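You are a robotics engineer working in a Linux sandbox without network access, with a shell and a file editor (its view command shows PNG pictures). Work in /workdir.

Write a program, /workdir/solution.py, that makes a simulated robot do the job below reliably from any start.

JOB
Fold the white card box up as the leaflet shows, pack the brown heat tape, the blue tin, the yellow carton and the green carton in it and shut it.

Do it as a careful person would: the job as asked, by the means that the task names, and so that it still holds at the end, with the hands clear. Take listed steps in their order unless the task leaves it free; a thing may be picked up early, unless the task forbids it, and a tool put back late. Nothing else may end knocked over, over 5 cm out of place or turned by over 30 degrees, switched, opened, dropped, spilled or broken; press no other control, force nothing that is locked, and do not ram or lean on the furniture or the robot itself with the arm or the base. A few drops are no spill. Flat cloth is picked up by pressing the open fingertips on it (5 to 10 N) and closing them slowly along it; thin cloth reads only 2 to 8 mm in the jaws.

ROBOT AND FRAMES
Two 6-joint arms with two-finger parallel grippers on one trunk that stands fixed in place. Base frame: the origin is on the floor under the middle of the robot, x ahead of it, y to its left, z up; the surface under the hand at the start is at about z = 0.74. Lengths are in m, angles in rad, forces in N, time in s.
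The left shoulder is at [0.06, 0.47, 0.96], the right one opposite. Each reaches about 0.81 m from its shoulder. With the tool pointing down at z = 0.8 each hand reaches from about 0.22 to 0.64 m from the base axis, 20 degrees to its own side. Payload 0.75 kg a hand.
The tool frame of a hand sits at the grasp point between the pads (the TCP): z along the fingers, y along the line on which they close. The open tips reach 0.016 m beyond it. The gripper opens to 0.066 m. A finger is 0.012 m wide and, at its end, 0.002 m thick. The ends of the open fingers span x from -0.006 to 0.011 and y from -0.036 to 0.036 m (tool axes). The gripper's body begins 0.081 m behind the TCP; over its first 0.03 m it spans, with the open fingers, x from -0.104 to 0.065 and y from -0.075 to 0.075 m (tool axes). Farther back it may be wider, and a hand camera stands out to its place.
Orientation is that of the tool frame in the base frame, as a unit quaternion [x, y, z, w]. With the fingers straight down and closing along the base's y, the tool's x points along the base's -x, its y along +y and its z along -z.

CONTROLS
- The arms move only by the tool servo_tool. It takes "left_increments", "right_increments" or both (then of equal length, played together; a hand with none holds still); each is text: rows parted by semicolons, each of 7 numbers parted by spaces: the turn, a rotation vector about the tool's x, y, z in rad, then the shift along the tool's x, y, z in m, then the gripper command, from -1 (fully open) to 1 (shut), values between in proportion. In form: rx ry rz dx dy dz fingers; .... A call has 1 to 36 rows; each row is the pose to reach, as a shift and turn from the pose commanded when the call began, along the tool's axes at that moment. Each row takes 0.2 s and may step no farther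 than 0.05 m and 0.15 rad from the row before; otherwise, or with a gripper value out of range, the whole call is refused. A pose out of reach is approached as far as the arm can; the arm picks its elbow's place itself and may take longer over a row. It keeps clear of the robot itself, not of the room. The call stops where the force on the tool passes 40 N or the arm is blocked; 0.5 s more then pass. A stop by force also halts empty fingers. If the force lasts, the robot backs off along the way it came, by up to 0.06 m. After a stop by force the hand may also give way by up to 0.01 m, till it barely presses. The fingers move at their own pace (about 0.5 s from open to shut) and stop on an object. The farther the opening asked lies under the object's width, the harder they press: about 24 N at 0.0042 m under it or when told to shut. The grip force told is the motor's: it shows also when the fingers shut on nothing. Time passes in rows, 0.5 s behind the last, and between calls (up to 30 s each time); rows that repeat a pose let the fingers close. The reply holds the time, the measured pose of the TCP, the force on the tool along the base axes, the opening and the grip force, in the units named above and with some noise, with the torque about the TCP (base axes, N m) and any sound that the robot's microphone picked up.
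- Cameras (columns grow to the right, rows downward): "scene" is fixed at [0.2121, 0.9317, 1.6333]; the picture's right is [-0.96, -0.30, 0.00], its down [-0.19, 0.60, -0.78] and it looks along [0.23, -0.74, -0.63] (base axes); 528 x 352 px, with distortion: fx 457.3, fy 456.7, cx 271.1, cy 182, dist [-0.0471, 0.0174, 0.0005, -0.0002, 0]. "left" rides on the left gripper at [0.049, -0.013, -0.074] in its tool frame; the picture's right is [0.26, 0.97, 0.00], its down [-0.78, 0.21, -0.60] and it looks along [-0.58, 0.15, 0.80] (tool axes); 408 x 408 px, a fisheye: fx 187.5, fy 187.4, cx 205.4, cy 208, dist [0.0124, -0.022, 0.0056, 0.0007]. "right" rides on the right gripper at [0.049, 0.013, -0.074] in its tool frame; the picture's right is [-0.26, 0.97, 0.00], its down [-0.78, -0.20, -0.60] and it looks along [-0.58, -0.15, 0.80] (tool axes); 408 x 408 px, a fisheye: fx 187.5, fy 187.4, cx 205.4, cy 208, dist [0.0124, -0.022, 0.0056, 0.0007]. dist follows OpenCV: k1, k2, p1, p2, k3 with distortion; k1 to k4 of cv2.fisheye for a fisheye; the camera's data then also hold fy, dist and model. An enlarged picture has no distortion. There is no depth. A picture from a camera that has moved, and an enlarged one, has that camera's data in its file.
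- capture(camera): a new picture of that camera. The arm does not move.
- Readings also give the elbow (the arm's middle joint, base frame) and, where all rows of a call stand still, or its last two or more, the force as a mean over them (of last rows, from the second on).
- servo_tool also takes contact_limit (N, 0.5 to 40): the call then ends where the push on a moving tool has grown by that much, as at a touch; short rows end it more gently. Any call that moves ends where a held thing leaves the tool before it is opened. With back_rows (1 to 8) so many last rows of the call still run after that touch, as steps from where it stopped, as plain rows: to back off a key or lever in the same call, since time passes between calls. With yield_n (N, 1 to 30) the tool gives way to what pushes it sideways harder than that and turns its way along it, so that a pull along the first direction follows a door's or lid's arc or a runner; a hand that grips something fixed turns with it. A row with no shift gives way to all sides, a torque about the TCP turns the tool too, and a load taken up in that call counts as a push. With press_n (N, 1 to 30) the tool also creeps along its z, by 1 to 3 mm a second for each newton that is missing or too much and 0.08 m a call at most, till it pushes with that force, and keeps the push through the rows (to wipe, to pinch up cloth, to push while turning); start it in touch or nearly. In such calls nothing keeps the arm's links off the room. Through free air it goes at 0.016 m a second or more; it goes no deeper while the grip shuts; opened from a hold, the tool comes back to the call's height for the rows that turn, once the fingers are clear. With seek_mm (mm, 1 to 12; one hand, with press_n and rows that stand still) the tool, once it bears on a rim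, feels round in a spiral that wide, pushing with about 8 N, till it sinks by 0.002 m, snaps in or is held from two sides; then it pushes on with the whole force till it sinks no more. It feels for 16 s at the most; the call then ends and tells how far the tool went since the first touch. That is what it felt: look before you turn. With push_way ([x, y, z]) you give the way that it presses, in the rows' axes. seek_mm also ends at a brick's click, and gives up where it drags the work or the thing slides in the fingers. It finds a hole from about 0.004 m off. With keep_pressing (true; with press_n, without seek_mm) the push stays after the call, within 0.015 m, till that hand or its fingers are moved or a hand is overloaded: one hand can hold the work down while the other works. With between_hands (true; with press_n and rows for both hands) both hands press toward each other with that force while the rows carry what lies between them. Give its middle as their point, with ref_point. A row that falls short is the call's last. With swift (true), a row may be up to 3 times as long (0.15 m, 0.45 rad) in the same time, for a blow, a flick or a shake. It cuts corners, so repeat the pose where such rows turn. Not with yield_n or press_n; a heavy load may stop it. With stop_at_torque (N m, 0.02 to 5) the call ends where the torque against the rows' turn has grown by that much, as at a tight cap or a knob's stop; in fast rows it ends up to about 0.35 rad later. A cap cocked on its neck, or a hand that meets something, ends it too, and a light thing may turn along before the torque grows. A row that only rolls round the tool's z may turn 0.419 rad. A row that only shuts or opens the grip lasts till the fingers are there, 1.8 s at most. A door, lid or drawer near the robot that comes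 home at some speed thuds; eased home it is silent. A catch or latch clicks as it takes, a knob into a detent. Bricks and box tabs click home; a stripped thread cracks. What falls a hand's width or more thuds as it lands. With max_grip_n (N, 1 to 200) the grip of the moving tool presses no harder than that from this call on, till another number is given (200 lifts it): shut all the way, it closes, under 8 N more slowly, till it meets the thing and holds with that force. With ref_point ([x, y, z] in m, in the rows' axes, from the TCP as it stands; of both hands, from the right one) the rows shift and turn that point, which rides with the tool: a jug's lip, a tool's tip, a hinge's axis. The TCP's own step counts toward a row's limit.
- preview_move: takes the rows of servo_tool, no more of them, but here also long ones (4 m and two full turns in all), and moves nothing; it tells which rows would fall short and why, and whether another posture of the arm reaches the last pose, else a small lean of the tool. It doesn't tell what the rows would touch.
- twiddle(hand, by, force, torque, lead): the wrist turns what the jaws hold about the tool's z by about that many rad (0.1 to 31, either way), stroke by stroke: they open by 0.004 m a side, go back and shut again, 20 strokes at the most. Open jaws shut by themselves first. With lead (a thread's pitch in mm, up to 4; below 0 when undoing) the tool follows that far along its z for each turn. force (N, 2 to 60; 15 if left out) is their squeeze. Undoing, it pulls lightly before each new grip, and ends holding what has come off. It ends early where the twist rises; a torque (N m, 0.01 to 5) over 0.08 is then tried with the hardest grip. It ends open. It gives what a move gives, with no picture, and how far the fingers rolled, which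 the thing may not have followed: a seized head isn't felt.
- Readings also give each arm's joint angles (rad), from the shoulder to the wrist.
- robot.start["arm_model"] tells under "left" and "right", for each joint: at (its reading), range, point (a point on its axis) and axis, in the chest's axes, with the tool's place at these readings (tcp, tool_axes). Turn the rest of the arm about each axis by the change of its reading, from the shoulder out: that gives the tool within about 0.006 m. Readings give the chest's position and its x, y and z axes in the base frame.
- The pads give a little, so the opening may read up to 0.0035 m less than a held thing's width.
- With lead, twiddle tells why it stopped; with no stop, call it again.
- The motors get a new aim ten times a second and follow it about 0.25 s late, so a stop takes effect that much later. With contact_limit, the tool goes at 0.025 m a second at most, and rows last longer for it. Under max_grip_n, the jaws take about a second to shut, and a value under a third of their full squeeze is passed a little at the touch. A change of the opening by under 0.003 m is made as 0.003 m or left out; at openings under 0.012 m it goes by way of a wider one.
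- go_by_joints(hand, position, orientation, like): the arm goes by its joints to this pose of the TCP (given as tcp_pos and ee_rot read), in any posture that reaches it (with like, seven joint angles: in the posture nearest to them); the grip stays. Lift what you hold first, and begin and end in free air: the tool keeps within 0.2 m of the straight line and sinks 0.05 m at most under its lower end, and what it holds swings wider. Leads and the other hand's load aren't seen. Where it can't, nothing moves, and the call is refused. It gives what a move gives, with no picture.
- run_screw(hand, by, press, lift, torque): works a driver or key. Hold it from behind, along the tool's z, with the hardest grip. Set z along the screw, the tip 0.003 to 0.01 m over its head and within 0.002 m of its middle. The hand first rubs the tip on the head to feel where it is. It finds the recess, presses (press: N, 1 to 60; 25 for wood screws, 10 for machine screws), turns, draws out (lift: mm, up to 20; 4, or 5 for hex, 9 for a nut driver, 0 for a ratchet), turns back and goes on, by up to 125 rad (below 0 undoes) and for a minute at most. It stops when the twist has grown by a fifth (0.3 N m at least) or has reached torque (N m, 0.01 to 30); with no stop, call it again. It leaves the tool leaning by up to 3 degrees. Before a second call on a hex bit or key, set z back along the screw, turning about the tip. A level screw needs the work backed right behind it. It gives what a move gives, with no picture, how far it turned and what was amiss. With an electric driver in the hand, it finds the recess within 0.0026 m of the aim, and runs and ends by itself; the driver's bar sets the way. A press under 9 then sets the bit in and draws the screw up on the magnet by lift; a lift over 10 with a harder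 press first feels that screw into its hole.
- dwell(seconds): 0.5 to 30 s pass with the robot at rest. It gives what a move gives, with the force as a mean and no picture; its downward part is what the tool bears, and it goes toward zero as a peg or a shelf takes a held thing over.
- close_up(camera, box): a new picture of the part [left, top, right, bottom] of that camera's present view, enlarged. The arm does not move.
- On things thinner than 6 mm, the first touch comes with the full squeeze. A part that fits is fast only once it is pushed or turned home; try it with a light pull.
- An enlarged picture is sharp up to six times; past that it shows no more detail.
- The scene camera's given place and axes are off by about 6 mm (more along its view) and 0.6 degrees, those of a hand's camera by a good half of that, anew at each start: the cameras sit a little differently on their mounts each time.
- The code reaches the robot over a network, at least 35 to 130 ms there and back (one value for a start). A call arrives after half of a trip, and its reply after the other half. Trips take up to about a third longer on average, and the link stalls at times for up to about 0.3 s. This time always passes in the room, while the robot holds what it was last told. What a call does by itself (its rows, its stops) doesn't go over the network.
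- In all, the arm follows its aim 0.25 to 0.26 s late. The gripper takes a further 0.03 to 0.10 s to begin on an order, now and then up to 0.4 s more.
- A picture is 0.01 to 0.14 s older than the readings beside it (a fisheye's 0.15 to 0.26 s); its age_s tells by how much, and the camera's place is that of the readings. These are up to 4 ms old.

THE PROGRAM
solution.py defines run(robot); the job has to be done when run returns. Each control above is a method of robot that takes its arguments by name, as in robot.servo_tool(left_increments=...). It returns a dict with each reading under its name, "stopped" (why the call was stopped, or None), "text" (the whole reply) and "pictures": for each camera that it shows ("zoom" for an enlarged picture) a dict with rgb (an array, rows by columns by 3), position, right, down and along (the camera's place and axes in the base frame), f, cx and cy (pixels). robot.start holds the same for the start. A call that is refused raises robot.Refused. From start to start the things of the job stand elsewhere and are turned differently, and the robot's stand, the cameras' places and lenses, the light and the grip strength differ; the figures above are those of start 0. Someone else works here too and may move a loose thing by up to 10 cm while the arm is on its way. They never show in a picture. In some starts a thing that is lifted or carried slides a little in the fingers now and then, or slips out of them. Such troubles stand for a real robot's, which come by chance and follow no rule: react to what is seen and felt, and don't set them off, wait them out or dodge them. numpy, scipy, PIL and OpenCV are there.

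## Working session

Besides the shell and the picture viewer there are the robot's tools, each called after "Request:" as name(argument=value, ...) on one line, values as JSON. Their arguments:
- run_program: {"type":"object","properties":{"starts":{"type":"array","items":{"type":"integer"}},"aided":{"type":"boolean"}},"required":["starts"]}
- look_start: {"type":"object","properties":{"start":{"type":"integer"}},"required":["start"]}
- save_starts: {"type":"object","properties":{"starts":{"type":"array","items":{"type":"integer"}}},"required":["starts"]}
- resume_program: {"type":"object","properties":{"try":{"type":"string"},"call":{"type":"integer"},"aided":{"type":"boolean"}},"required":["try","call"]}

Start 0 reads:
time_s: 0.0
left_tcp_pos: [0.3425, 0.2395, 1.0281]
left_ee_rot: [0.001, 1.0, 0.006, -0.009]
left_force: [0.2, -0.3, 0.1]
left_ft_torque: [0.03, -0.02, -0.01]
left_grip_width: 0.0659
left_grip_force: 0.1
left_joint angles: [0.684, 0.037, 0.0, 1.634, 0.002, 1.492, 0.681]
left_elbow: [0.1149, 0.426, 1.2582]
right_tcp_pos: [0.2795, -0.0691, 1.0322]
right_ee_rot: [-0.002, 1.0, -0.009, -0.005]
right_force: [-0.5, -0.5, 0.0]
right_ft_torque: [0.01, 0.04, -0.03]
right_grip_width: 0.0659
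right_grip_force: 0.0
right_joint angles: [1.07, 0.361, 0.0, 1.169, 0.0, 1.634, 1.063]
right_elbow: [0.138, -0.3281, 1.22]
chest position: [-0.0002, -0.0, 0.96]
chest axes: [[1.0, -0.0004, 0.0], [0.0004, 1.0, 0.0], [0.0, 0.0, 1.0]]
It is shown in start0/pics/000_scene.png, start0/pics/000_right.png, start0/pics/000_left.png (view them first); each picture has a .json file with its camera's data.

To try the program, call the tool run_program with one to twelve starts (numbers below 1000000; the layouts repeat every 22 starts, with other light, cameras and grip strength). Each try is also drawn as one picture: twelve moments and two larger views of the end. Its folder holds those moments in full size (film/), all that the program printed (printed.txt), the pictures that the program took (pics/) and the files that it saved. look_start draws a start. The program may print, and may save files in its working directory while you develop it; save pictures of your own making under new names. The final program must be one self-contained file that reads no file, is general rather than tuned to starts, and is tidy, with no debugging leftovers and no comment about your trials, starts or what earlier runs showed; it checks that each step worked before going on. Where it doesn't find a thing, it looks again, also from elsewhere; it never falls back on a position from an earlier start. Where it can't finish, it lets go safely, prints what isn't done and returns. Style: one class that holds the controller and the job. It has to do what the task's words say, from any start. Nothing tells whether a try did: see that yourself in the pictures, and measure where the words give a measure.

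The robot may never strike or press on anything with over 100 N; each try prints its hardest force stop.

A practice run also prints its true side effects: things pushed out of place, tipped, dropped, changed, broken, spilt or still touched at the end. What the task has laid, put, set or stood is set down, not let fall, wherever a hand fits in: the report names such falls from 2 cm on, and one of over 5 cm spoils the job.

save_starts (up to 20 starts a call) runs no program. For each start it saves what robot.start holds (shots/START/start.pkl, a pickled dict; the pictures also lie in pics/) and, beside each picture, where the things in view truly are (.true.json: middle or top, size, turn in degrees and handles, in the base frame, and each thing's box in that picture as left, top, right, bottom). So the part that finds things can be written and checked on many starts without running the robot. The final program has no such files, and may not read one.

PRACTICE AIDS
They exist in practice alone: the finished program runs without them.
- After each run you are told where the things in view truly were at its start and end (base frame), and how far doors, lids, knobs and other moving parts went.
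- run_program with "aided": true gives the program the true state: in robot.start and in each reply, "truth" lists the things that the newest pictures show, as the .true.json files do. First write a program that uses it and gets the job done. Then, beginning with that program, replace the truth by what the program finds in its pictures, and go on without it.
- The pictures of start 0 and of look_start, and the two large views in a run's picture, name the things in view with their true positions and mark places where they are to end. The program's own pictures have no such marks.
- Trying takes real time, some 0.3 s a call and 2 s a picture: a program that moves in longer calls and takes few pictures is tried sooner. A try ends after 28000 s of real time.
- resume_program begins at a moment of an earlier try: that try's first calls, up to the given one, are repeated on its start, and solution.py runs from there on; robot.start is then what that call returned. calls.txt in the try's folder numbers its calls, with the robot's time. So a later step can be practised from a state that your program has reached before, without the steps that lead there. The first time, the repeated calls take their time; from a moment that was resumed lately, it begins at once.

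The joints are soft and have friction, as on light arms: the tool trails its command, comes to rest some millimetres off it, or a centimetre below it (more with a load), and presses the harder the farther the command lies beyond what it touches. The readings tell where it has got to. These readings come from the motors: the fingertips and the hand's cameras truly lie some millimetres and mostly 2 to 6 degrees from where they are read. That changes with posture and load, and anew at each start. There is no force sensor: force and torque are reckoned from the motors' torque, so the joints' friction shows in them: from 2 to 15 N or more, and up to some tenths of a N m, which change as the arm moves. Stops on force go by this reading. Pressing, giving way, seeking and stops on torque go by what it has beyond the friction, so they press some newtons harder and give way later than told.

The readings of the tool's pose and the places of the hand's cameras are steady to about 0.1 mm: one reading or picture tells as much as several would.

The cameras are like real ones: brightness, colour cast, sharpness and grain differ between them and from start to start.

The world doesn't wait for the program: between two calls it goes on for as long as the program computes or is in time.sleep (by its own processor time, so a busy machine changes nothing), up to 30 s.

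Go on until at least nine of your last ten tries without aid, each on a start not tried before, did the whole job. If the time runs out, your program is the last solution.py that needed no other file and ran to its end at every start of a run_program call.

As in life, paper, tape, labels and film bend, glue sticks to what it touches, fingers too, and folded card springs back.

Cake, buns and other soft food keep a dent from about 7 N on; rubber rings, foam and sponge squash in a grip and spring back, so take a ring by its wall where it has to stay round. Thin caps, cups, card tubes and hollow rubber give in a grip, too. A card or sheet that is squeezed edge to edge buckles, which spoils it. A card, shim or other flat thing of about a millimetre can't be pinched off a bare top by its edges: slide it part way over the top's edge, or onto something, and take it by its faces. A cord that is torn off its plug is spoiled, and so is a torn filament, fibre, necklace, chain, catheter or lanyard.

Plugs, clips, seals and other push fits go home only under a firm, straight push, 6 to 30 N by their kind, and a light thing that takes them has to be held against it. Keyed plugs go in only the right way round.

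```bash
cd /workdir; ls -laR . | head -50; cat start0/pics/*.json; nproc; free -g; python3 -c "import cv2, scipy, numpy; print(cv2.__version__, scipy.__version__, numpy.__version__)"; pip list 2>/dev/null
```

```text
.:
total 16
drwxr-xr-x  4 agent agent 4096 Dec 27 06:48 .
drwxr-xr-x 22 root  root  4096 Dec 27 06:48 ..
drwxr-xr-x  2 agent agent 4096 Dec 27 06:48 pics
drwxr-xr-x  3 agent agent 4096 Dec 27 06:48 start0

./pics:
total 8
drwxr-xr-x 2 agent agent 4096 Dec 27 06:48 .
drwxr-xr-x 4 agent agent 4096 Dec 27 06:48 ..

./start0:
total 12
drwxr-xr-x 3 agent agent 4096 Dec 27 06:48 .
drwxr-xr-x 4 agent agent 4096 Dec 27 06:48 ..
drwxr-xr-x 2 agent agent 4096 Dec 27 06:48 pics

./start0/pics:
total 728
drwxr-xr-x 2 agent agent   4096 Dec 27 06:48 .
drwxr-xr-x 3 agent agent   4096 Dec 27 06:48 ..
-rw-r--r-- 1 agent agent    272 Jan  1  1970 000_left.json
-rw-r--r-- 1 agent agent 226206 Jan  1  1970 000_left.png
-rw-r--r-- 1 agent agent    275 Jan  1  1970 000_right.json
-rw-r--r-- 1 agent agent 221289 Jan  1  1970 000_right.png
-rw-r--r-- 1 agent agent    277 Jan  1  1970 000_scene.json
-rw-r--r-- 1 agent agent 268423 Jan  1  1970 000_scene.png
{"position": [0.2955, 0.2252, 1.1024], "right": [-0.2548, 0.9669, 0.0148], "down": [0.7859, 0.1982, 0.5857], "along": [0.5633, 0.1609, -0.8104], "f": 187.5, "cx": 205.4, "cy": 208.0, "fy": 187.4, "dist": [0.0124, -0.022, 0.0056, 0.0007], "model": "fisheye", "age_s": 0.23}{"position": [0.232, -0.0548, 1.1062], "right": [0.2514, 0.9676, -0.0214], "down": [0.7829, -0.1904, 0.5923], "along": [0.5691, -0.1657, -0.8055], "f": 187.5, "cx": 205.4, "cy": 208.0, "fy": 187.4, "dist": [0.0124, -0.022, 0.0056, 0.0007], "model": "fisheye", "age_s": 0.236}{"position": [0.2121, 0.9317, 1.6333], "right": [-0.9554, -0.2953, 0.0], "down": [-0.1858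, 0.6009, -0.7774], "along": [0.2296, -0.7427, -0.629], "f": 457.3, "cx": 271.1, "cy": 182.0, "fy": 456.7, "dist": [-0.0471, 0.0174, 0.0005, -0.0002, 0], "model": "radial", "age_s": 0.091}2
               total        used        free      shared  buff/cache   available
Mem:               3           0           3           0           0           3
Swap:              0           0           0
4.12.0 1.16.1 2.3.5
```

View /workdir/start0/pics/000_scene.png

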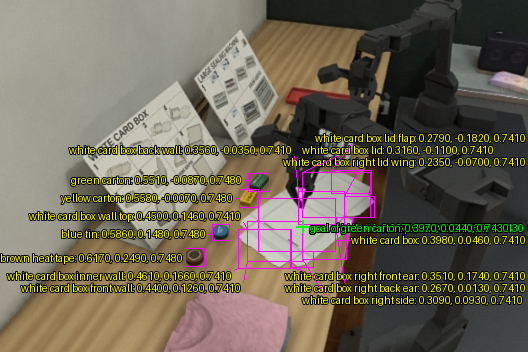

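View /workdir/start0/pics/000_right.png

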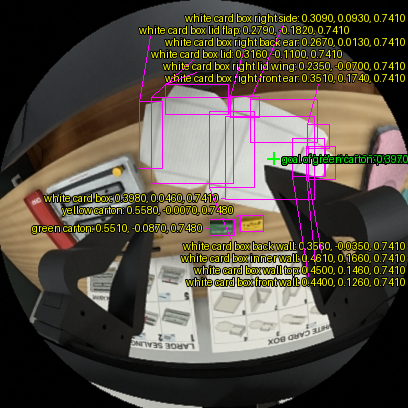

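View /workdir/start0/pics/000_left.png

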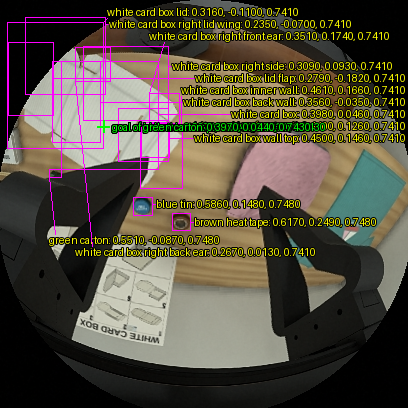

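Request:
save_starts(starts=[0,1,2,3,4,5,6,7,8,9,10,11,12,13,14,15,16,17,18,19])

```text
shots/0: start.pkl, pics/000_scene.true.json, pics/000_right.true.json, pics/000_left.true.json
shots/1: start.pkl, pics/000_scene.true.json, pics/000_right.true.json, pics/000_left.true.json
shots/2: start.pkl, pics/000_scene.true.json, pics/000_right.true.json, pics/000_left.true.json
shots/3: start.pkl, pics/000_scene.true.json, pics/000_right.true.json, pics/000_left.true.json
shots/4: start.pkl, pics/000_scene.true.json, pics/000_right.true.json, pics/000_left.true.json
shots/5: start.pkl, pics/000_scene.true.json, pics/000_right.true.json, pics/000_left.true.json
shots/6: start.pkl, pics/000_scene.true.json, pics/000_right.true.json, pics/000_left.true.json
shots/7: start.pkl, pics/000_scene.true.json, pics/000_right.true.json, pics/000_left.true.json
shots/8: start.pkl, pics/000_scene.true.json, pics/000_right.true.json, pics/000_left.true.json
shots/9: start.pkl, pics/000_scene.true.json, pics/000_right.true.json, pics/000_left.true.json
shots/10: start.pkl, pics/000_scene.true.json, pics/000_right.true.json, pics/000_left.true.json
shots/11: start.pkl, pics/000_scene.true.json, pics/000_right.true.json, pics/000_left.true.json
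shots/12: start.pkl, pics/000_scene.true.json, pics/000_right.true.json, pics/000_left.true.json
shots/13: start.pkl, pics/000_scene.true.json, pics/000_right.true.json, pics/000_left.true.json
shots/14: start.pkl, pics/000_scene.true.json, pics/000_right.true.json, pics/000_left.true.json
shots/15: start.pkl, pics/000_scene.true.json, pics/000_right.true.json, pics/000_left.true.json
shots/16: start.pkl, pics/000_scene.true.json, pics/000_right.true.json, pics/000_left.true.json
shots/17: start.pkl, pics/000_scene.true.json, pics/000_right.true.json, pics/000_left.true.json
shots/18: start.pkl, pics/000_scene.true.json, pics/000_right.true.json, pics/000_left.true.json
shots/19: start.pkl, pics/000_scene.true.json, pics/000_right.true.json, pics/000_left.true.json
```

Request:
save_starts(starts=[20,21])

```text
shots/20: start.pkl, pics/000_scene.true.json, pics/000_right.true.json, pics/000_left.true.json
shots/21: start.pkl, pics/000_scene.true.json, pics/000_right.true.json, pics/000_left.true.json
```

```bash
cd /workdir; ls shots/0 shots/0/pics; cat shots/0/pics/000_scene.true.json; echo; python3 -c "
import pickle
s=pickle.load(open('shots/0/start.pkl','rb'))
for k,v in s.items():
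    if k=='pictures':
        for c,p in v.items(): print(c,{a:(b if a!='rgb' else b.shape) for a,b in p.items()})
    else: print(k,repr(v))
"
```

```text
shots/0:
pics
start.pkl

shots/0/pics:
000_left.json
000_left.png
000_left.true.json
000_right.json
000_right.png
000_right.true.json
000_scene.json
000_scene.png
000_scene.true.json
{"time_s": 0.0, "things": [{"name": "white card box", "centre": [0.398, 0.046, 0.741], "size": [0.163, 0.143, 0.003], "yaw": 152.0, "tilt": 0, "foot_top_z": [0.74, 0.743], "box": [258, 198, 335, 251]}, {"name": "brown heat tape", "centre": [0.617, 0.249, 0.748], "size": [0.048, 0.046, 0.016], "yaw": -152.0, "tilt": 0, "foot_top_z": [0.74, 0.756], "box": [185, 248, 204, 266]}, {"name": "white card box inside", "top": [0.397, 0.044, 0.743], "size": [0.136, 0.106], "yaw": 152.0}, {"name": "blue tin", "centre": [0.586, 0.148, 0.748], "size": [0.045, 0.045, 0.016], "yaw": -76.0, "tilt": 0, "foot_top_z": [0.74, 0.756], "box": [212, 224, 229, 240]}, {"name": "yellow carton", "centre": [0.558, -0.007, 0.748], "size": [0.056, 0.034, 0.016], "yaw": 86.0, "tilt": 0, "foot_top_z": [0.74, 0.756], "box": [239, 189, 258, 207]}, {"name": "green carton", "centre": [0.551, -0.087, 0.748], "size": [0.062, 0.038, 0.016], "yaw": -101.0, "tilt": 0, "foot_top_z": [0.74, 0.756], "box": [248, 173, 269, 191]}, {"name": "white card box right front ear", "centre": [0.351, 0.174, 0.741], "handles": [[0.363, 0.187, 0.741]], "moves": "turns", "axis": [0.89, -0.46, 0.0], "pivot": [0.34, 0.153, 0.741], "now": 0.0, "shut_open": [90.0, 0.0], "box": [291, 251, 313, 267]}, {"name": "white card box right lid wing", "centre": [0.235, -0.07, 0.741], "handles": [[0.224, -0.074, 0.741]], "moves": "turns", "axis": [0.46, 0.89, 0.0], "pivot": [0.248, -0.075, 0.741], "now": 0.0, "shut_open":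 [90.0, 0.0], "box": [344, 196, 374, 217]}, {"name": "white card box lid", "centre": [0.316, -0.11, 0.741], "moves": "turns", "axis": [-0.89, 0.46, 0.0], "pivot": [0.347, -0.051, 0.741], "now": -0.0, "shut_open": [90.0, 0.0], "box": [302, 172, 370, 217]}, {"name": "white card box right back ear", "centre": [0.267, 0.013, 0.741], "handles": [[0.264, -0.003, 0.741]], "moves": "turns", "axis": [-0.89, 0.46, 0.0], "pivot": [0.277, 0.032, 0.741], "now": 0.0, "shut_open": [90.0, 0.0], "box": [336, 217, 352, 231]}, {"name": "white card box back wall", "centre": [0.356, -0.035, 0.741], "moves": "turns", "axis": [-0.89, 0.46, 0.0], "pivot": [0.365, -0.018, 0.741], "now": -0.0, "shut_open": [90.0, 0.0], "box": [298, 191, 344, 224]}, {"name": "white card box lid flap", "centre": [0.279, -0.182, 0.741], "handles": [[0.276, -0.189, 0.741]], "moves": "turns", "axis": [-0.89, 0.46, 0.0], "pivot": [0.286, -0.169, 0.741], "now": 0.0, "shut_open": [90.0, 0.0], "box": [331, 170, 371, 193]}, {"name": "white card box inner wall", "centre": [0.461, 0.166, 0.741], "handles": [[0.465, 0.175, 0.741]], "moves": "turns", "axis": [0.89, -0.46, 0.0], "pivot": [0.452, 0.149, 0.741], "now": 0.0, "shut_open": [90.0, 0.0], "box": [238, 229, 290, 268]}, {"name": "white card box wall top", "centre": [0.45, 0.146, 0.741], "moves": "turns", "axis": [0.89, -0.46, 0.0], "pivot": [0.449, 0.143, 0.741], "now": 0.0, "shut_open": [90.0, 0.0], "box": [247, 229, 291, 261]}, {"name": "white card box front wall", "centre": [0.44, 0.126, 0.741], "moves": "turns", "axis": [0.89, -0.46, 0.0], "pivot": [0.431, 0.109, 0.741], "now": -0.0, "shut_open": [90.0, 0.0], "box": [247, 221, 302, 261]}, {"name": "white card box right side", "centre": [0.309, 0.093, 0.741], "moves": "turns", "axis": [0.46, 0.89, 0.0], "pivot": [0.326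, 0.084, 0.741], "now": 0.0, "shut_open": [90.0, 0.0], "box": [302, 224, 346, 259]}]}
stopped None
text 'time_s: 0.0\nleft_tcp_pos: [0.3425, 0.2395, 1.0281]\nleft_ee_rot: [0.001, 1.0, 0.006, -0.009]\nleft_force: [0.2, -0.3, 0.1]\nleft_ft_torque: [0.03, -0.02, -0.01]\nleft_grip_width: 0.0659\nleft_grip_force: 0.1\nleft_joint angles: [0.684, 0.037, 0.0, 1.634, 0.002, 1.492, 0.681]\nleft_elbow: [0.1149, 0.426, 1.2582]\nright_tcp_pos: [0.2795, -0.0691, 1.0322]\nright_ee_rot: [-0.002, 1.0, -0.009, -0.005]\nright_force: [-0.5, -0.5, 0.0]\nright_ft_torque: [0.01, 0.04, -0.03]\nright_grip_width: 0.0659\nright_grip_force: 0.0\nright_joint angles: [1.07, 0.361, 0.0, 1.169, 0.0, 1.634, 1.063]\nright_elbow: [0.138, -0.3281, 1.22]\nchest position: [-0.0002, -0.0, 0.96]\nchest axes: [[1.0, -0.0004, 0.0], [0.0004, 1.0, 0.0], [0.0, 0.0, 1.0]]'
time_s 0.0
left_tcp_pos [0.3425, 0.2395, 1.0281]
left_ee_rot [0.001, 1.0, 0.006, -0.009]
left_force [0.2, -0.3, 0.1]
left_ft_torque [0.03, -0.02, -0.01]
left_grip_width 0.0659
left_grip_force 0.1
left_joint angles [0.684, 0.037, 0.0, 1.634, 0.002, 1.492, 0.681]
left_elbow [0.1149, 0.426, 1.2582]
right_tcp_pos [0.2795, -0.0691, 1.0322]
right_ee_rot [-0.002, 1.0, -0.009, -0.005]
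right_force [-0.5, -0.5, 0.0]
right_ft_torque [0.01, 0.04, -0.03]
right_grip_width 0.0659
right_grip_force 0.0
right_joint angles [1.07, 0.361, 0.0, 1.169, 0.0, 1.634, 1.063]
right_elbow [0.138, -0.3281, 1.22]
chest position [-0.0002, -0.0, 0.96]
chest axes [[1.0, -0.0004, 0.0], [0.0004, 1.0, 0.0], [0.0, 0.0, 1.0]]
scene {'position': array([0.2121, 0.9317, 1.6333]), 'right': array([-0.9554, -0.2953,  0.    ]), 'down': array([-0.1858,  0.6009, -0.7774]), 'along': array([ 0.2296, -0.7427, -0.629 ]), 'f': 457.3, 'cx': 271.1, 'cy': 182.0, 'fy': 456.7, 'dist': array([-0.0471,  0.0174,  0.0005, -0.0002,  0.    ]), 'model': 'radial', 'age_s': 0.091, 'rgb': (352, 528, 3)}
right {'position': array([ 0.232 , -0.0548,  1.1062]), 'right': array([ 0.2514,  0.9676, -0.0214]), 'down': array([ 0.7829, -0.1904,  0.5923]), 'along': array([ 0.5691, -0.1657, -0.8055]), 'f': 187.5, 'cx': 205.4, 'cy': 208.0, 'fy': 187.4, 'dist': array([ 0.0124, -0.022 ,  0.0056,  0.0007]), 'model': 'fisheye', 'age_s': 0.236, 'rgb': (408, 408, 3)}
left {'position': array([0.2955, 0.2252, 1.1024]), 'right': array([-0.2548,  0.9669,  0.0148]), 'down': array([0.7859, 0.1982, 0.5857]), 'along': array([ 0.5633,  0.1609, -0.8104]), 'f': 187.5, 'cx': 205.4, 'cy': 208.0, 'fy': 187.4, 'dist': array([ 0.0124, -0.022 ,  0.0056,  0.0007]), 'model': 'fisheye', 'age_s': 0.23, 'rgb': (408, 408, 3)}
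arm_model {'left': {'at': [0.68347, 0.0363, 0.0, 1.6345, 0.00175, 1.49208, 0.6812], 'range': [[-3.05433, 3.05433], [-1.81514, 1.22173], [0.0, 0.0], [0.03491, 3.10669], [-3.05433, 3.05433], [-1.8326, 2.19911], [-3.05433, 3.05433]], 'point': [[0.06, 0.47, -0.048], [0.06, 0.47, 0.0], [0.06, 0.47, 0.0], [0.1146, 0.4256, 0.2976], [0.2689, 0.2999, 0.2777], [0.346, 0.2371, 0.2677], [0.3442, 0.2383, 0.163]], 'axis': [[0.0, 0.0, -1.0], [0.6315, 0.7754, 0.0], [0.0, 0.0, 0.0], [0.6315, 0.7754, 0.0], [-0.7715, 0.6283, 0.0998], [0.6313, 0.7755, -0.0017], [0.0175, -0.012, 0.9998]], 'slides': [False, False, False, False, False, False, False], 'tcp': [0.3426, 0.2395, 0.068], 'tool_axes': [[-0.9999, 0.0011, 0.0167], [0.0013, 0.9999, 0.012], [-0.0167, 0.012, -0.9998]]}, 'right': {'at': [1.06919, 0.36041, 0.0, 1.1692, 0.00052, 1.6331, 1.06378], 'range': [[-3.05433, 3.05433], [-1.81514, 1.22173], [0.0, 0.0], [0.03491, 3.10669], [-3.05433, 3.05433], [-1.8326, 2.19911], [-3.05433, 3.05433]], 'point': [[0.06, -0.47, -0.0481], [0.06, -0.47, 0.0], [0.06, -0.47, 0.0], [0.1377, -0.3284, 0.2597], [0.2337, -0.1531, 0.2679], [0.2818, -0.0655, 0.272], [0.2807, -0.0674, 0.1673]], 'axis': [[0.0, 0.0, 1.0], [-0.8768, 0.4808, 0.0], [0.0, 0.0, 0.0], [-0.8768, 0.4808, 0.0], [0.4804, 0.8761, 0.041], [-0.8768, 0.4808, 0.0006], [-0.0107, -0.0183, -0.9998]], 'slides': [False, False, False, False, False, False, False], 'tcp': [0.2797, -0.0692, 0.0723], 'tool_axes': [[-0.9999, -0.0046, 0.01], [-0.0048, 0.9998, -0.0182], [-0.0099, -0.0183, -0.9998]]}}
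```

```bash
cd /workdir; mkdir -p tmp; python3 -c "
import pickle, numpy as np, cv2
for part,(a,b) in enumerate([(0,12),(12,22)]):
    ims=[]
    for i in range(a,b):
        s=pickle.load(open(f'shots/{i}/start.pkl','rb'))
        im=s['pictures']['scene']['rgb'][:,:,::-1].copy()
        cv2.putText(im,str(i),(5,20),0,0.7,(0,0,255),2)
        ims.append(im)
    while len(ims)%3: ims.append(ims[0]*0)
    cv2.imwrite(f'tmp/scenes{part}.png',np.vstack([np.hstack(ims[i:i+3]) for i in range(0,len(ims),3)]))
"
python3 - <<'E'
import json,pickle
for i in range(22):
    T={}
    for c in ['scene','left','right']:
        for t in json.load(open(f'/workdir/shots/{i}/pics/000_{c}.true.json'))['things']: T[t['name']]=t
    s=pickle.load(open(f'/workdir/shots/{i}/start.pkl','rb'))
    print(i, s['left_tcp_pos'], s['right_tcp_pos'], s['pictures']['scene']['position'], s['chest position'])
    for n,t in T.items():
        if 'size' in t: print('   ',n,t.get('centre',t.get('top')),t['size'],t['yaw'])
E
```

```text
0 [0.3425, 0.2395, 1.0281] [0.2795, -0.0691, 1.0322] [0.2121 0.9317 1.6333] [-0.0002, -0.0, 0.96]
    white card box [0.398, 0.046, 0.741] [0.163, 0.143, 0.003] 152.0
    brown heat tape [0.617, 0.249, 0.748] [0.048, 0.046, 0.016] -152.0
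    white card box inside [0.397, 0.044, 0.743] [0.136, 0.106] 152.0
    blue tin [0.586, 0.148, 0.748] [0.045, 0.045, 0.016] -76.0
    yellow carton [0.558, -0.007, 0.748] [0.056, 0.034, 0.016] 86.0
    green carton [0.551, -0.087, 0.748] [0.062, 0.038, 0.016] -101.0
1 [0.4128, 0.296, 1.0294] [0.3423, -0.0832, 1.0008] [0.2091 0.7538 1.3086] [0.0002, 0.0003, 0.96]
    white card box [0.35, 0.114, 0.741] [0.163, 0.143, 0.003] 151.0
    brown heat tape [0.553, 0.242, 0.748] [0.048, 0.046, 0.016] -51.0
    white card box inside [0.35, 0.113, 0.743] [0.136, 0.106] 151.0
    blue tin [0.555, 0.134, 0.748] [0.045, 0.045, 0.016] 142.0
    yellow carton [0.472, -0.051, 0.748] [0.056, 0.034, 0.016] -15.0
    green carton [0.47, -0.153, 0.748] [0.062, 0.038, 0.016] 83.0
    brass thumb nut [0.275, -0.263, 0.773] [0.021, 0.021, 0.019] -90.0
    folded pink t-shirt [0.401, 0.444, 0.771] [0.215, 0.244, 0.021] -89.0
2 [0.3597, 0.2132, 1.0401] [0.4482, -0.7259, 0.934] [-0.0231 -0.7949  1.6157] [-0.0001, 0.0001, 0.9599]
    white card box [0.352, 0.134, 0.741] [0.163, 0.143, 0.003] 164.0
    brown heat tape [0.574, 0.191, 0.748] [0.048, 0.046, 0.016] -129.0
    white card box inside [0.352, 0.132, 0.743] [0.136, 0.106] 164.0
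    blue tin [0.549, 0.085, 0.748] [0.045, 0.045, 0.016] -55.0
    yellow carton [0.557, -0.015, 0.748] [0.056, 0.034, 0.016] -149.0
    green carton [0.562, -0.1, 0.748] [0.062, 0.038, 0.016] 28.0
    brass thumb nut [0.275, -0.507, 0.773] [0.021, 0.021, 0.019] -90.0
3 [0.378, 0.2381, 0.9873] [0.2834, -0.0514, 1.0485] [ 0.1599 -0.6581  1.774 ] [0.0001, -0.0, 0.9599]
    white card box [0.328, 0.158, 0.741] [0.163, 0.143, 0.003] -169.0
    brown heat tape [0.544, 0.257, 0.748] [0.048, 0.046, 0.016] -73.0
    white card box inside [0.328, 0.157, 0.743] [0.136, 0.106] -169.0
    blue tin [0.514, 0.136, 0.748] [0.045, 0.045, 0.016] -29.0
    yellow carton [0.548, 0.042, 0.748] [0.056, 0.034, 0.016] 96.0
    green carton [0.522, -0.09, 0.748] [0.062, 0.038, 0.016] 74.0
    folded pink t-shirt [0.401, 0.444, 0.771] [0.215, 0.244, 0.021] -89.0
4 [0.3389, 0.2458, 1.0641] [0.3323, -0.1162, 0.9938] [0.0651 0.9497 1.6862] [0.0001, -0.0001, 0.96]
    white card box [0.348, 0.102, 0.741] [0.163, 0.143, 0.003] 172.0
    brown heat tape [0.591, 0.277, 0.748] [0.048, 0.046, 0.016] 94.0
    white card box inside [0.348, 0.1, 0.743] [0.136, 0.106] 172.0
    blue tin [0.525, -0.137, 0.748] [0.045, 0.045, 0.016] 83.0
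    yellow carton [0.534, 0.057, 0.748] [0.056, 0.034, 0.016] 42.0
    green carton [0.511, -0.023, 0.748] [0.062, 0.038, 0.016] -4.0
    brass thumb nut [0.275, -0.263, 0.773] [0.021, 0.021, 0.019] -90.0
5 [0.3157, 0.1598, 1.0537] [0.3464, -0.0581, 0.9691] [ 0.1594 -1.131   1.9284] [-0.0, -0.0001, 0.9599]
    white card box [0.387, 0.117, 0.741] [0.163, 0.143, 0.003] 172.0
    brown heat tape [0.576, 0.212, 0.748] [0.048, 0.046, 0.016] -169.0
    white card box inside [0.387, 0.115, 0.743] [0.136, 0.106] 172.0
    blue tin [0.576, 0.119, 0.748] [0.045, 0.045, 0.016] -124.0
    yellow carton [0.582, -0.018, 0.748] [0.056, 0.034, 0.016] -59.0
    green carton [0.568, -0.123, 0.748] [0.062, 0.038, 0.016] -132.0
6 [0.3602, 0.2115, 0.9846] [0.3396, -0.0931, 0.9989] [0.0943 0.0573 1.7198] [0.0, -0.0001, 0.9601]
    white card box [0.339, 0.055, 0.741] [0.163, 0.143, 0.003] 175.0
    brown heat tape [0.485, 0.256, 0.748] [0.048, 0.046, 0.016] -96.0
    white card box inside [0.338, 0.053, 0.743] [0.136, 0.106] 175.0
    blue tin [0.569, 0.033, 0.748] [0.045, 0.045, 0.016] -19.0
    yellow carton [0.556, 0.141, 0.748] [0.056, 0.034, 0.016] 67.0
    green carton [0.559, -0.07, 0.748] [0.062, 0.038, 0.016] -173.0
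7 [0.3164, 0.1587, 1.0693] [0.3301, -0.1246, 1.043] [0.3111 0.5867 1.4773] [-0.0001, 0.0002, 0.9599]
    white card box [0.401, 0.051, 0.741] [0.163, 0.143, 0.003] 175.0
    brown heat tape [0.572, 0.182, 0.748] [0.048, 0.046, 0.016] -19.0
    white card box inside [0.401, 0.05, 0.743] [0.136, 0.106] 175.0
    blue tin [0.584, 0.081, 0.748] [0.045, 0.045, 0.016] -91.0
    yellow carton [0.565, -0.011, 0.748] [0.056, 0.034, 0.016] -175.0
    green carton [0.591, -0.101, 0.748] [0.062, 0.038, 0.016] 74.0
    brass thumb nut [0.325, -0.313, 0.773] [0.021, 0.021, 0.019] -90.0
8 [0.32, 0.1505, 1.0158] [0.326, -0.1355, 1.0414] [0.3883 0.7494 1.3076] [-0.0001, 0.0002, 0.9599]
    white card box [0.435, 0.117, 0.741] [0.163, 0.143, 0.003] 156.0
    brown heat tape [0.598, 0.202, 0.748] [0.048, 0.046, 0.016] -114.0
    white card box inside [0.435, 0.116, 0.743] [0.136, 0.106] 156.0
    blue tin [0.609, 0.037, 0.748] [0.045, 0.045, 0.016] 74.0
    yellow carton [0.551, -0.046, 0.748] [0.056, 0.034, 0.016] -96.0
    green carton [0.657, -0.188, 0.748] [0.062, 0.038, 0.016] -66.0
    brass thumb nut [0.325, -0.313, 0.773] [0.021, 0.021, 0.019] -90.0
9 [0.3691, 0.1953, 1.0147] [0.322, -0.1445, 1.0003] [0.3044 0.5359 1.5274] [-0.0, 0.0, 0.96]
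    white card box [0.397, 0.115, 0.741] [0.163, 0.143, 0.003] -169.0
    brown heat tape [0.556, 0.151, 0.748] [0.048, 0.046, 0.016] -104.0
    white card box inside [0.397, 0.114, 0.743] [0.136, 0.106] -169.0
    blue tin [0.597, 0.069, 0.748] [0.045, 0.045, 0.016] -127.0
    yellow carton [0.598, -0.036, 0.748] [0.056, 0.034, 0.016] -75.0
    green carton [0.618, -0.167, 0.748] [0.062, 0.038, 0.016] -11.0
    brass thumb nut [0.325, -0.313, 0.773] [0.021, 0.021, 0.019] -90.0
10 [0.3658, 0.2022, 1.0456] [0.3389, -0.0952, 0.9941] [ 0.2113 -0.5554  1.4229] [-0.0001, -0.0, 0.96]
    white card box [0.394, 0.066, 0.741] [0.163, 0.143, 0.003] 160.0
    brown heat tape [0.608, 0.216, 0.748] [0.048, 0.046, 0.016] -92.0
    white card box inside [0.393, 0.064, 0.743] [0.136, 0.106] 160.0
    blue tin [0.611, 0.055, 0.748] [0.045, 0.045, 0.016] -40.0
    yellow carton [0.581, -0.036, 0.748] [0.056, 0.034, 0.016] -8.0
    green carton [0.598, -0.166, 0.748] [0.062, 0.038, 0.016] 141.0
    brass thumb nut [0.325, -0.313, 0.773] [0.021, 0.021, 0.019] -90.0
11 [0.3432, 0.2385, 0.9704] [0.3324, -0.1183, 1.0038] [ 0.345  -0.5244  1.4825] [0.0, 0.0001, 0.96]
    white card box [0.39, 0.095, 0.741] [0.163, 0.143, 0.003] 164.0
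    brown heat tape [0.578, 0.181, 0.748] [0.048, 0.046, 0.016] 165.0
    white card box inside [0.389, 0.093, 0.743] [0.136, 0.106] 164.0
    blue tin [0.586, 0.074, 0.748] [0.045, 0.045, 0.016] -9.0
    yellow carton [0.542, -0.022, 0.748] [0.056, 0.034, 0.016] 124.0
    green carton [0.523, -0.118, 0.748] [0.062, 0.038, 0.016] -119.0
    folded pink t-shirt [0.451, 0.394, 0.771] [0.215, 0.244, 0.021] -89.0
12 [0.4175, 0.2339, 1.0009] [0.3322, -0.119, 0.99] [0.3723 0.6176 1.4658] [-0.0, 0.0, 0.9602]
    white card box [0.415, 0.065, 0.741] [0.163, 0.143, 0.003] -174.0
    brown heat tape [0.593, 0.211, 0.748] [0.048, 0.046, 0.016] -105.0
    white card box inside [0.415, 0.063, 0.743] [0.136, 0.106] -174.0
    blue tin [0.602, 0.139, 0.748] [0.045, 0.045, 0.016] -97.0
    yellow carton [0.584, 0.072, 0.748] [0.056, 0.034, 0.016] -9.0
    green carton [0.594, -0.055, 0.748] [0.062, 0.038, 0.016] -77.0
    brass thumb nut [0.375, -0.313, 0.773] [0.021, 0.021, 0.019] -90.0
13 [0.3534, 0.2238, 1.0662] [0.332, -0.1178, 0.9861] [0.2627 0.6772 1.3875] [-0.0, -0.0001, 0.96]
    white card box [0.352, 0.128, 0.741] [0.163, 0.143, 0.003] 172.0
    brown heat tape [0.521, 0.224, 0.748] [0.048, 0.046, 0.016] 13.0
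    white card box inside [0.352, 0.126, 0.743] [0.136, 0.106] 172.0
    blue tin [0.553, 0.105, 0.748] [0.045, 0.045, 0.016] -129.0
    yellow carton [0.51, -0.017, 0.748] [0.056, 0.034, 0.016] 174.0
    green carton [0.525, -0.091, 0.748] [0.062, 0.038, 0.016] -91.0
    brass thumb nut [0.275, -0.313, 0.773] [0.021, 0.021, 0.019] -90.0
14 [0.418, 0.2744, 1.0161] [0.2825, -0.0539, 0.9424] [0.1634 0.9937 1.5789] [-0.0, -0.0001, 0.9599]
    white card box [0.32, 0.108, 0.741] [0.163, 0.143, 0.003] 172.0
    brown heat tape [0.491, 0.253, 0.748] [0.048, 0.046, 0.016] 155.0
    white card box inside [0.32, 0.106, 0.743] [0.136, 0.106] 172.0
    blue tin [0.564, 0.161, 0.748] [0.045, 0.045, 0.016] 60.0
    yellow carton [0.554, 0.002, 0.748] [0.056, 0.034, 0.016] -92.0
    green carton [0.494, -0.068, 0.748] [0.062, 0.038, 0.016] -92.0
    brass thumb nut [0.275, -0.263, 0.773] [0.021, 0.021, 0.019] -90.0
15 [0.4158, 0.3219, 1.0562] [0.348, -0.0512, 1.0034] [ 0.2422 -0.5403  1.4103] [-0.0001, 0.0, 0.96]
    white card box [0.371, 0.103, 0.741] [0.163, 0.143, 0.003] 162.0
    brown heat tape [0.555, 0.273, 0.748] [0.048, 0.046, 0.016] -93.0
    white card box inside [0.371, 0.102, 0.743] [0.136, 0.106] 162.0
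    blue tin [0.602, 0.161, 0.748] [0.045, 0.045, 0.016] 115.0
    yellow carton [0.576, 0.048, 0.748] [0.056, 0.034, 0.016] -33.0
    green carton [0.516, -0.056, 0.748] [0.062, 0.038, 0.016] 12.0
    brass thumb nut [0.325, -0.263, 0.773] [0.021, 0.021, 0.019] -90.0
    folded pink t-shirt [0.451, 0.444, 0.771] [0.215, 0.244, 0.021] -89.0
16 [0.3117, 0.1677, 1.0467] [0.3722, -0.1883, 0.9821] [0.3141 0.5742 1.459 ] [-0.0, 0.0001, 0.9601]
    white card box [0.417, 0.006, 0.741] [0.163, 0.143, 0.003] 173.0
    brown heat tape [0.547, 0.214, 0.748] [0.048, 0.046, 0.016] 53.0
    white card box inside [0.417, 0.004, 0.743] [0.136, 0.106] 173.0
    blue tin [0.606, 0.084, 0.748] [0.045, 0.045, 0.016] 15.0
    yellow carton [0.585, -0.102, 0.748] [0.056, 0.034, 0.016] 39.0
    green carton [0.579, -0.197, 0.748] [0.062, 0.038, 0.016] 28.0
    brass thumb nut [0.325, -0.313, 0.773] [0.021, 0.021, 0.019] -90.0
17 [0.3684, 0.1972, 1.0221] [0.2748, -0.0886, 1.0718] [ 0.2771 -0.5513  1.4837] [-0.0, 0.0001, 0.9599]
    white card box [0.327, 0.089, 0.741] [0.163, 0.143, 0.003] 143.0
    brown heat tape [0.541, 0.21, 0.748] [0.048, 0.046, 0.016] -47.0
    white card box inside [0.326, 0.087, 0.743] [0.136, 0.106] 143.0
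    blue tin [0.561, 0.11, 0.748] [0.045, 0.045, 0.016] -15.0
    yellow carton [0.554, 0.027, 0.748] [0.056, 0.034, 0.016] -128.0
    green carton [0.501, -0.15, 0.748] [0.062, 0.038, 0.016] -54.0
    folded pink t-shirt [0.401, 0.394, 0.771] [0.215, 0.244, 0.021] -89.0
18 [0.2738, 0.096, 1.0587] [0.3233, -0.1413, 1.0405] [0.0236 0.6678 1.79  ] [0.0001, -0.0002, 0.96]
    white card box [0.318, 0.023, 0.741] [0.163, 0.143, 0.003] -174.0
    brown heat tape [0.543, 0.113, 0.748] [0.048, 0.046, 0.016] 85.0
    white card box inside [0.318, 0.021, 0.743] [0.136, 0.106] -174.0
    blue tin [0.547, -0.08, 0.748] [0.045, 0.045, 0.016] -9.0
    yellow carton [0.498, 0.007, 0.748] [0.056, 0.034, 0.016] 21.0
    green carton [0.493, -0.179, 0.748] [0.062, 0.038, 0.016] 95.0
19 [0.31, 0.1707, 1.0516] [0.2757, -0.0851, 1.0698] [0.1273 0.7304 1.419 ] [-0.0, -0.0001, 0.9599]
    white card box [0.384, 0.063, 0.741] [0.163, 0.143, 0.003] 175.0
    brown heat tape [0.638, 0.34, 0.748] [0.048, 0.046, 0.016] -8.0
    white card box inside [0.384, 0.061, 0.743] [0.136, 0.106] 175.0
    blue tin [0.532, 0.215, 0.748] [0.045, 0.045, 0.016] 147.0
    yellow carton [0.556, 0.034, 0.748] [0.056, 0.034, 0.016] 67.0
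    green carton [0.542, -0.162, 0.748] [0.062, 0.038, 0.016] 3.0
    brass thumb nut [0.275, -0.263, 0.773] [0.021, 0.021, 0.019] -90.0
20 [0.4133, 0.2608, 1.0294] [0.3879, -0.1517, 0.9676] [0.1133 0.9062 1.5615] [0.0, -0.0, 0.96]
    white card box [0.44, 0.133, 0.741] [0.163, 0.143, 0.003] 170.0
    brown heat tape [0.61, 0.216, 0.748] [0.048, 0.046, 0.016] -148.0
    white card box inside [0.44, 0.131, 0.743] [0.136, 0.106] 170.0
    blue tin [0.605, 0.126, 0.748] [0.045, 0.045, 0.016] -100.0
    yellow carton [0.584, -0.074, 0.748] [0.056, 0.034, 0.016] 180.0
    green carton [0.542, -0.164, 0.748] [0.062, 0.038, 0.016] -42.0
    brass thumb nut [0.325, -0.313, 0.773] [0.021, 0.021, 0.019] -90.0
    folded pink t-shirt [0.451, 0.394, 0.771] [0.215, 0.244, 0.021] -89.0
21 [0.3857, 0.1588, 0.9761] [0.2742, -0.0907, 1.059] [ 0.1929 -0.4996  1.4251] [-0.0001, -0.0001, 0.9601]
    white card box [0.418, 0.12, 0.741] [0.163, 0.143, 0.003] 166.0
    brown heat tape [0.607, 0.108, 0.748] [0.048, 0.046, 0.016] -92.0
    white card box inside [0.417, 0.118, 0.743] [0.136, 0.106] 166.0
    blue tin [0.586, 0.038, 0.748] [0.045, 0.045, 0.016] -105.0
    yellow carton [0.495, -0.154, 0.748] [0.056, 0.034, 0.016] -140.0
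    green carton [0.587, -0.129, 0.748] [0.062, 0.038, 0.016] 71.0
```

View /workdir/tmp/scenes0.png

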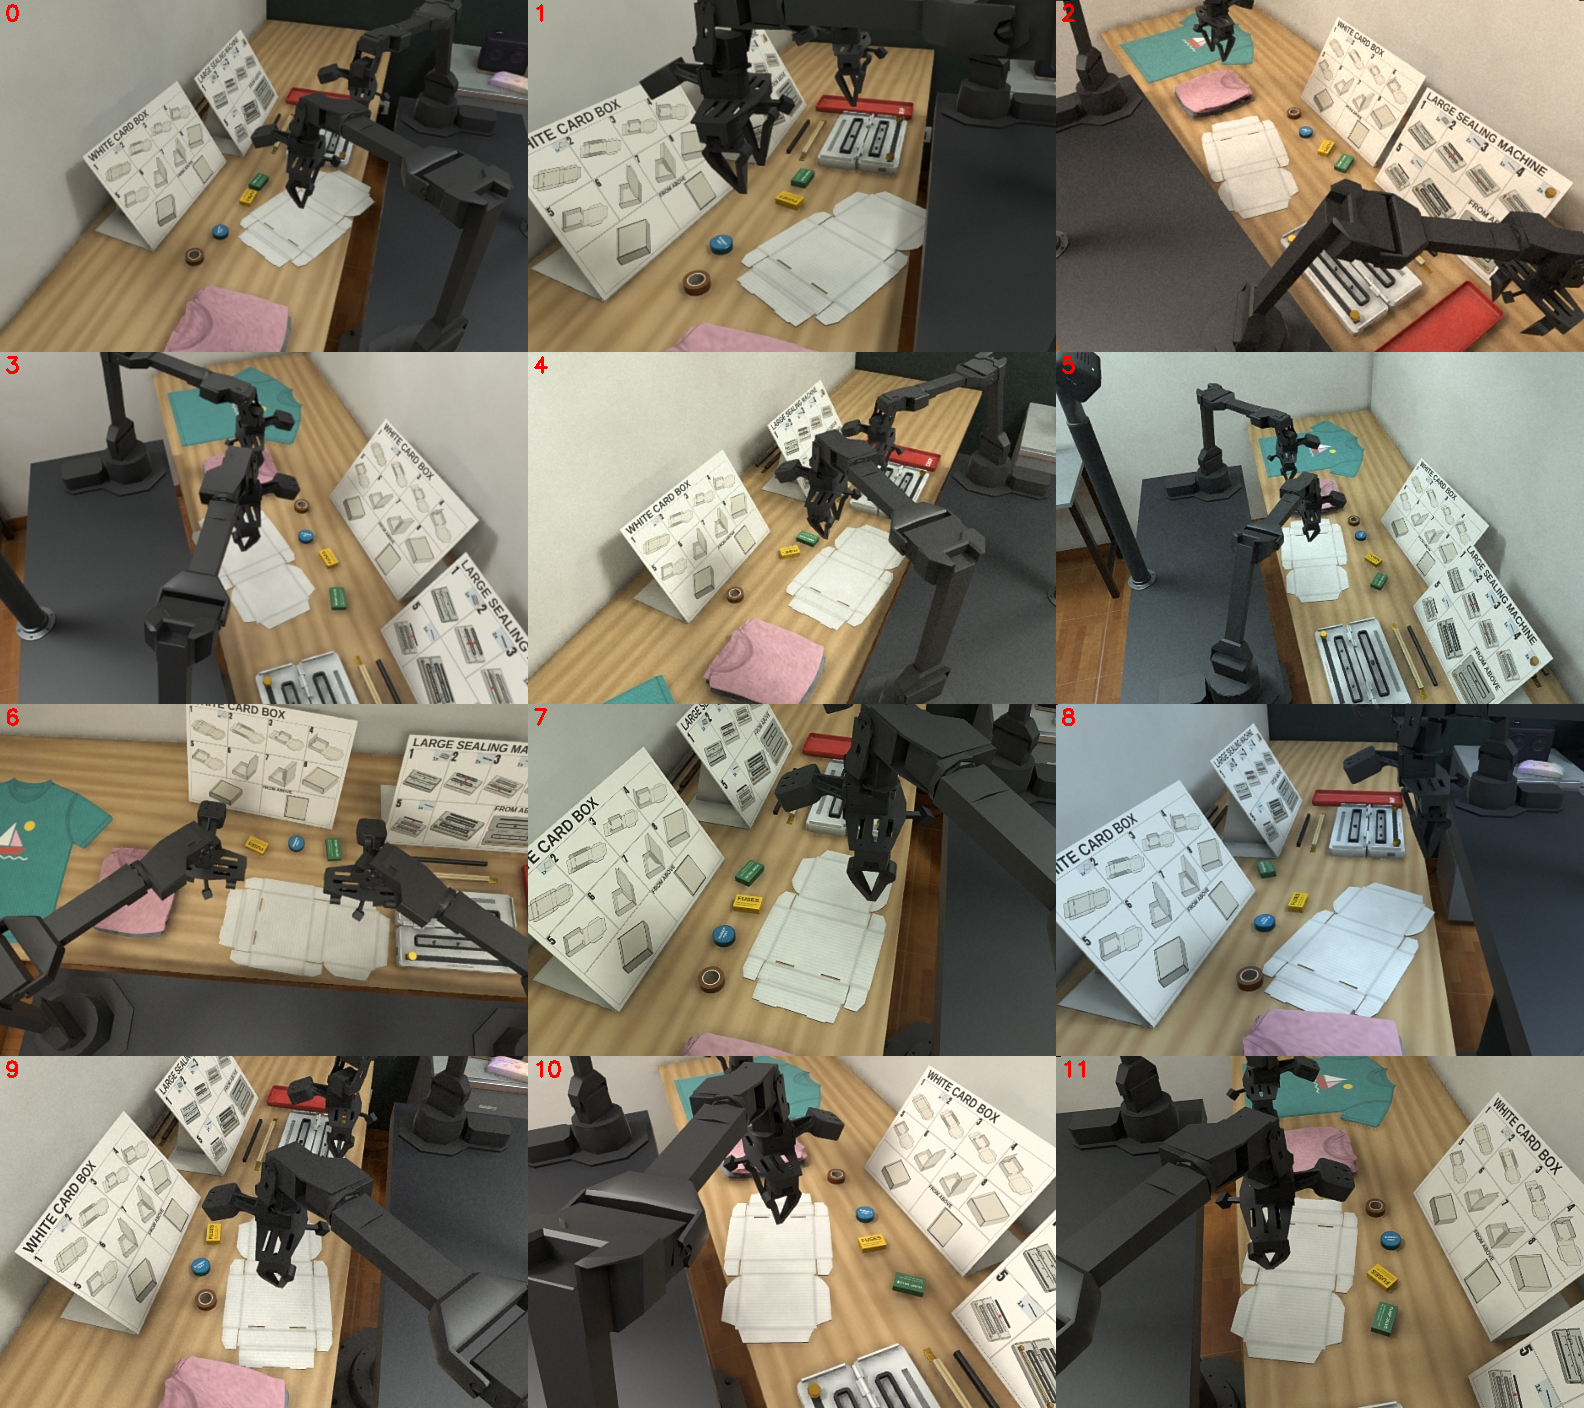

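View /workdir/tmp/scenes1.png

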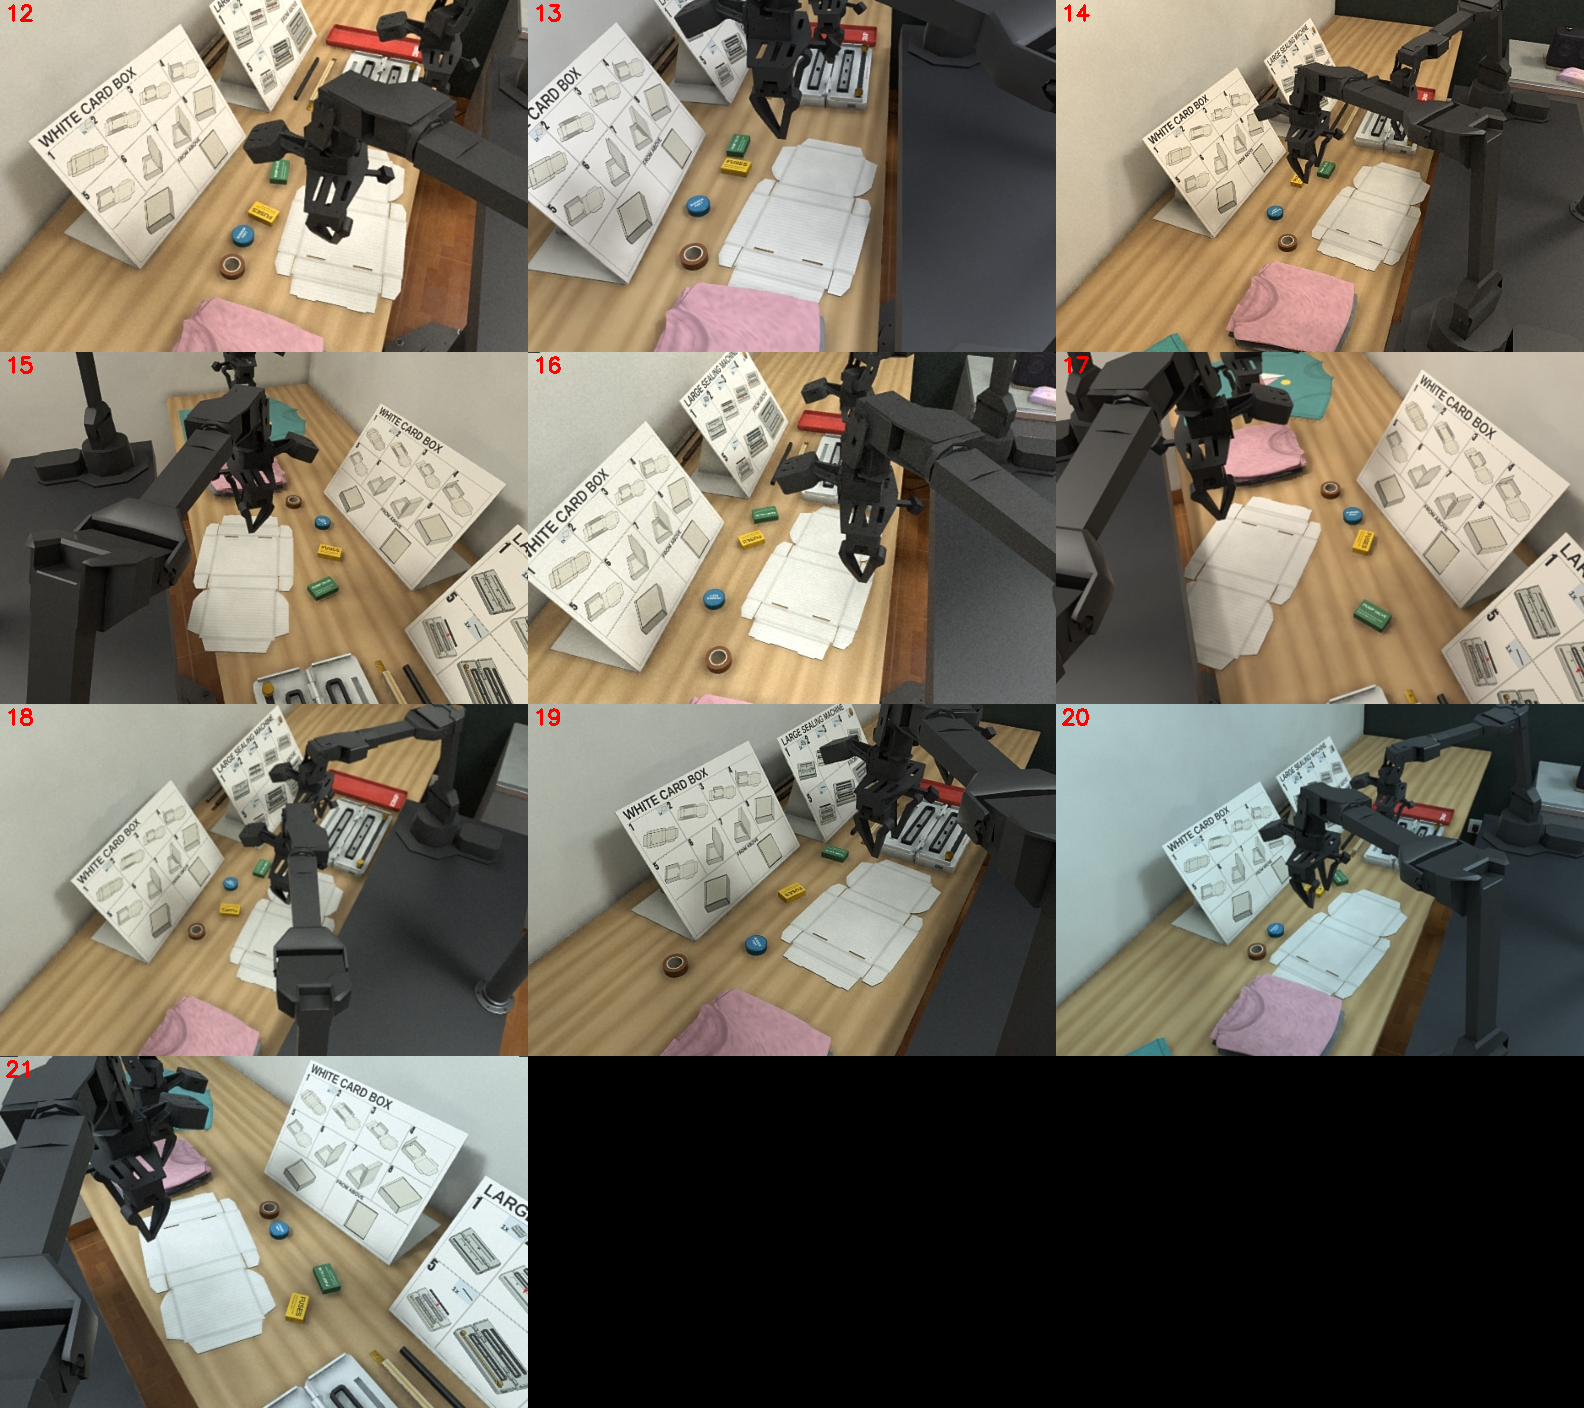

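```bash
cd /workdir; cat > solution.py <<'E'
import numpy as np
def run(robot):
    print(robot.start.get('truth'))
    for box in ([185,0,365,130],[185,15,245,75],[225,15,285,75],[265,15,325,75],[305,25,365,85],[185,40,245,100],[220,40,280,100],[260,45,320,105],[300,50,360,110],[190,65,250,125],[265,70,325,130],[210,160,410,290]):
        r=robot.close_up(camera='scene',box=box)
        print(r['text'])
E
```

```text
(no output)
```

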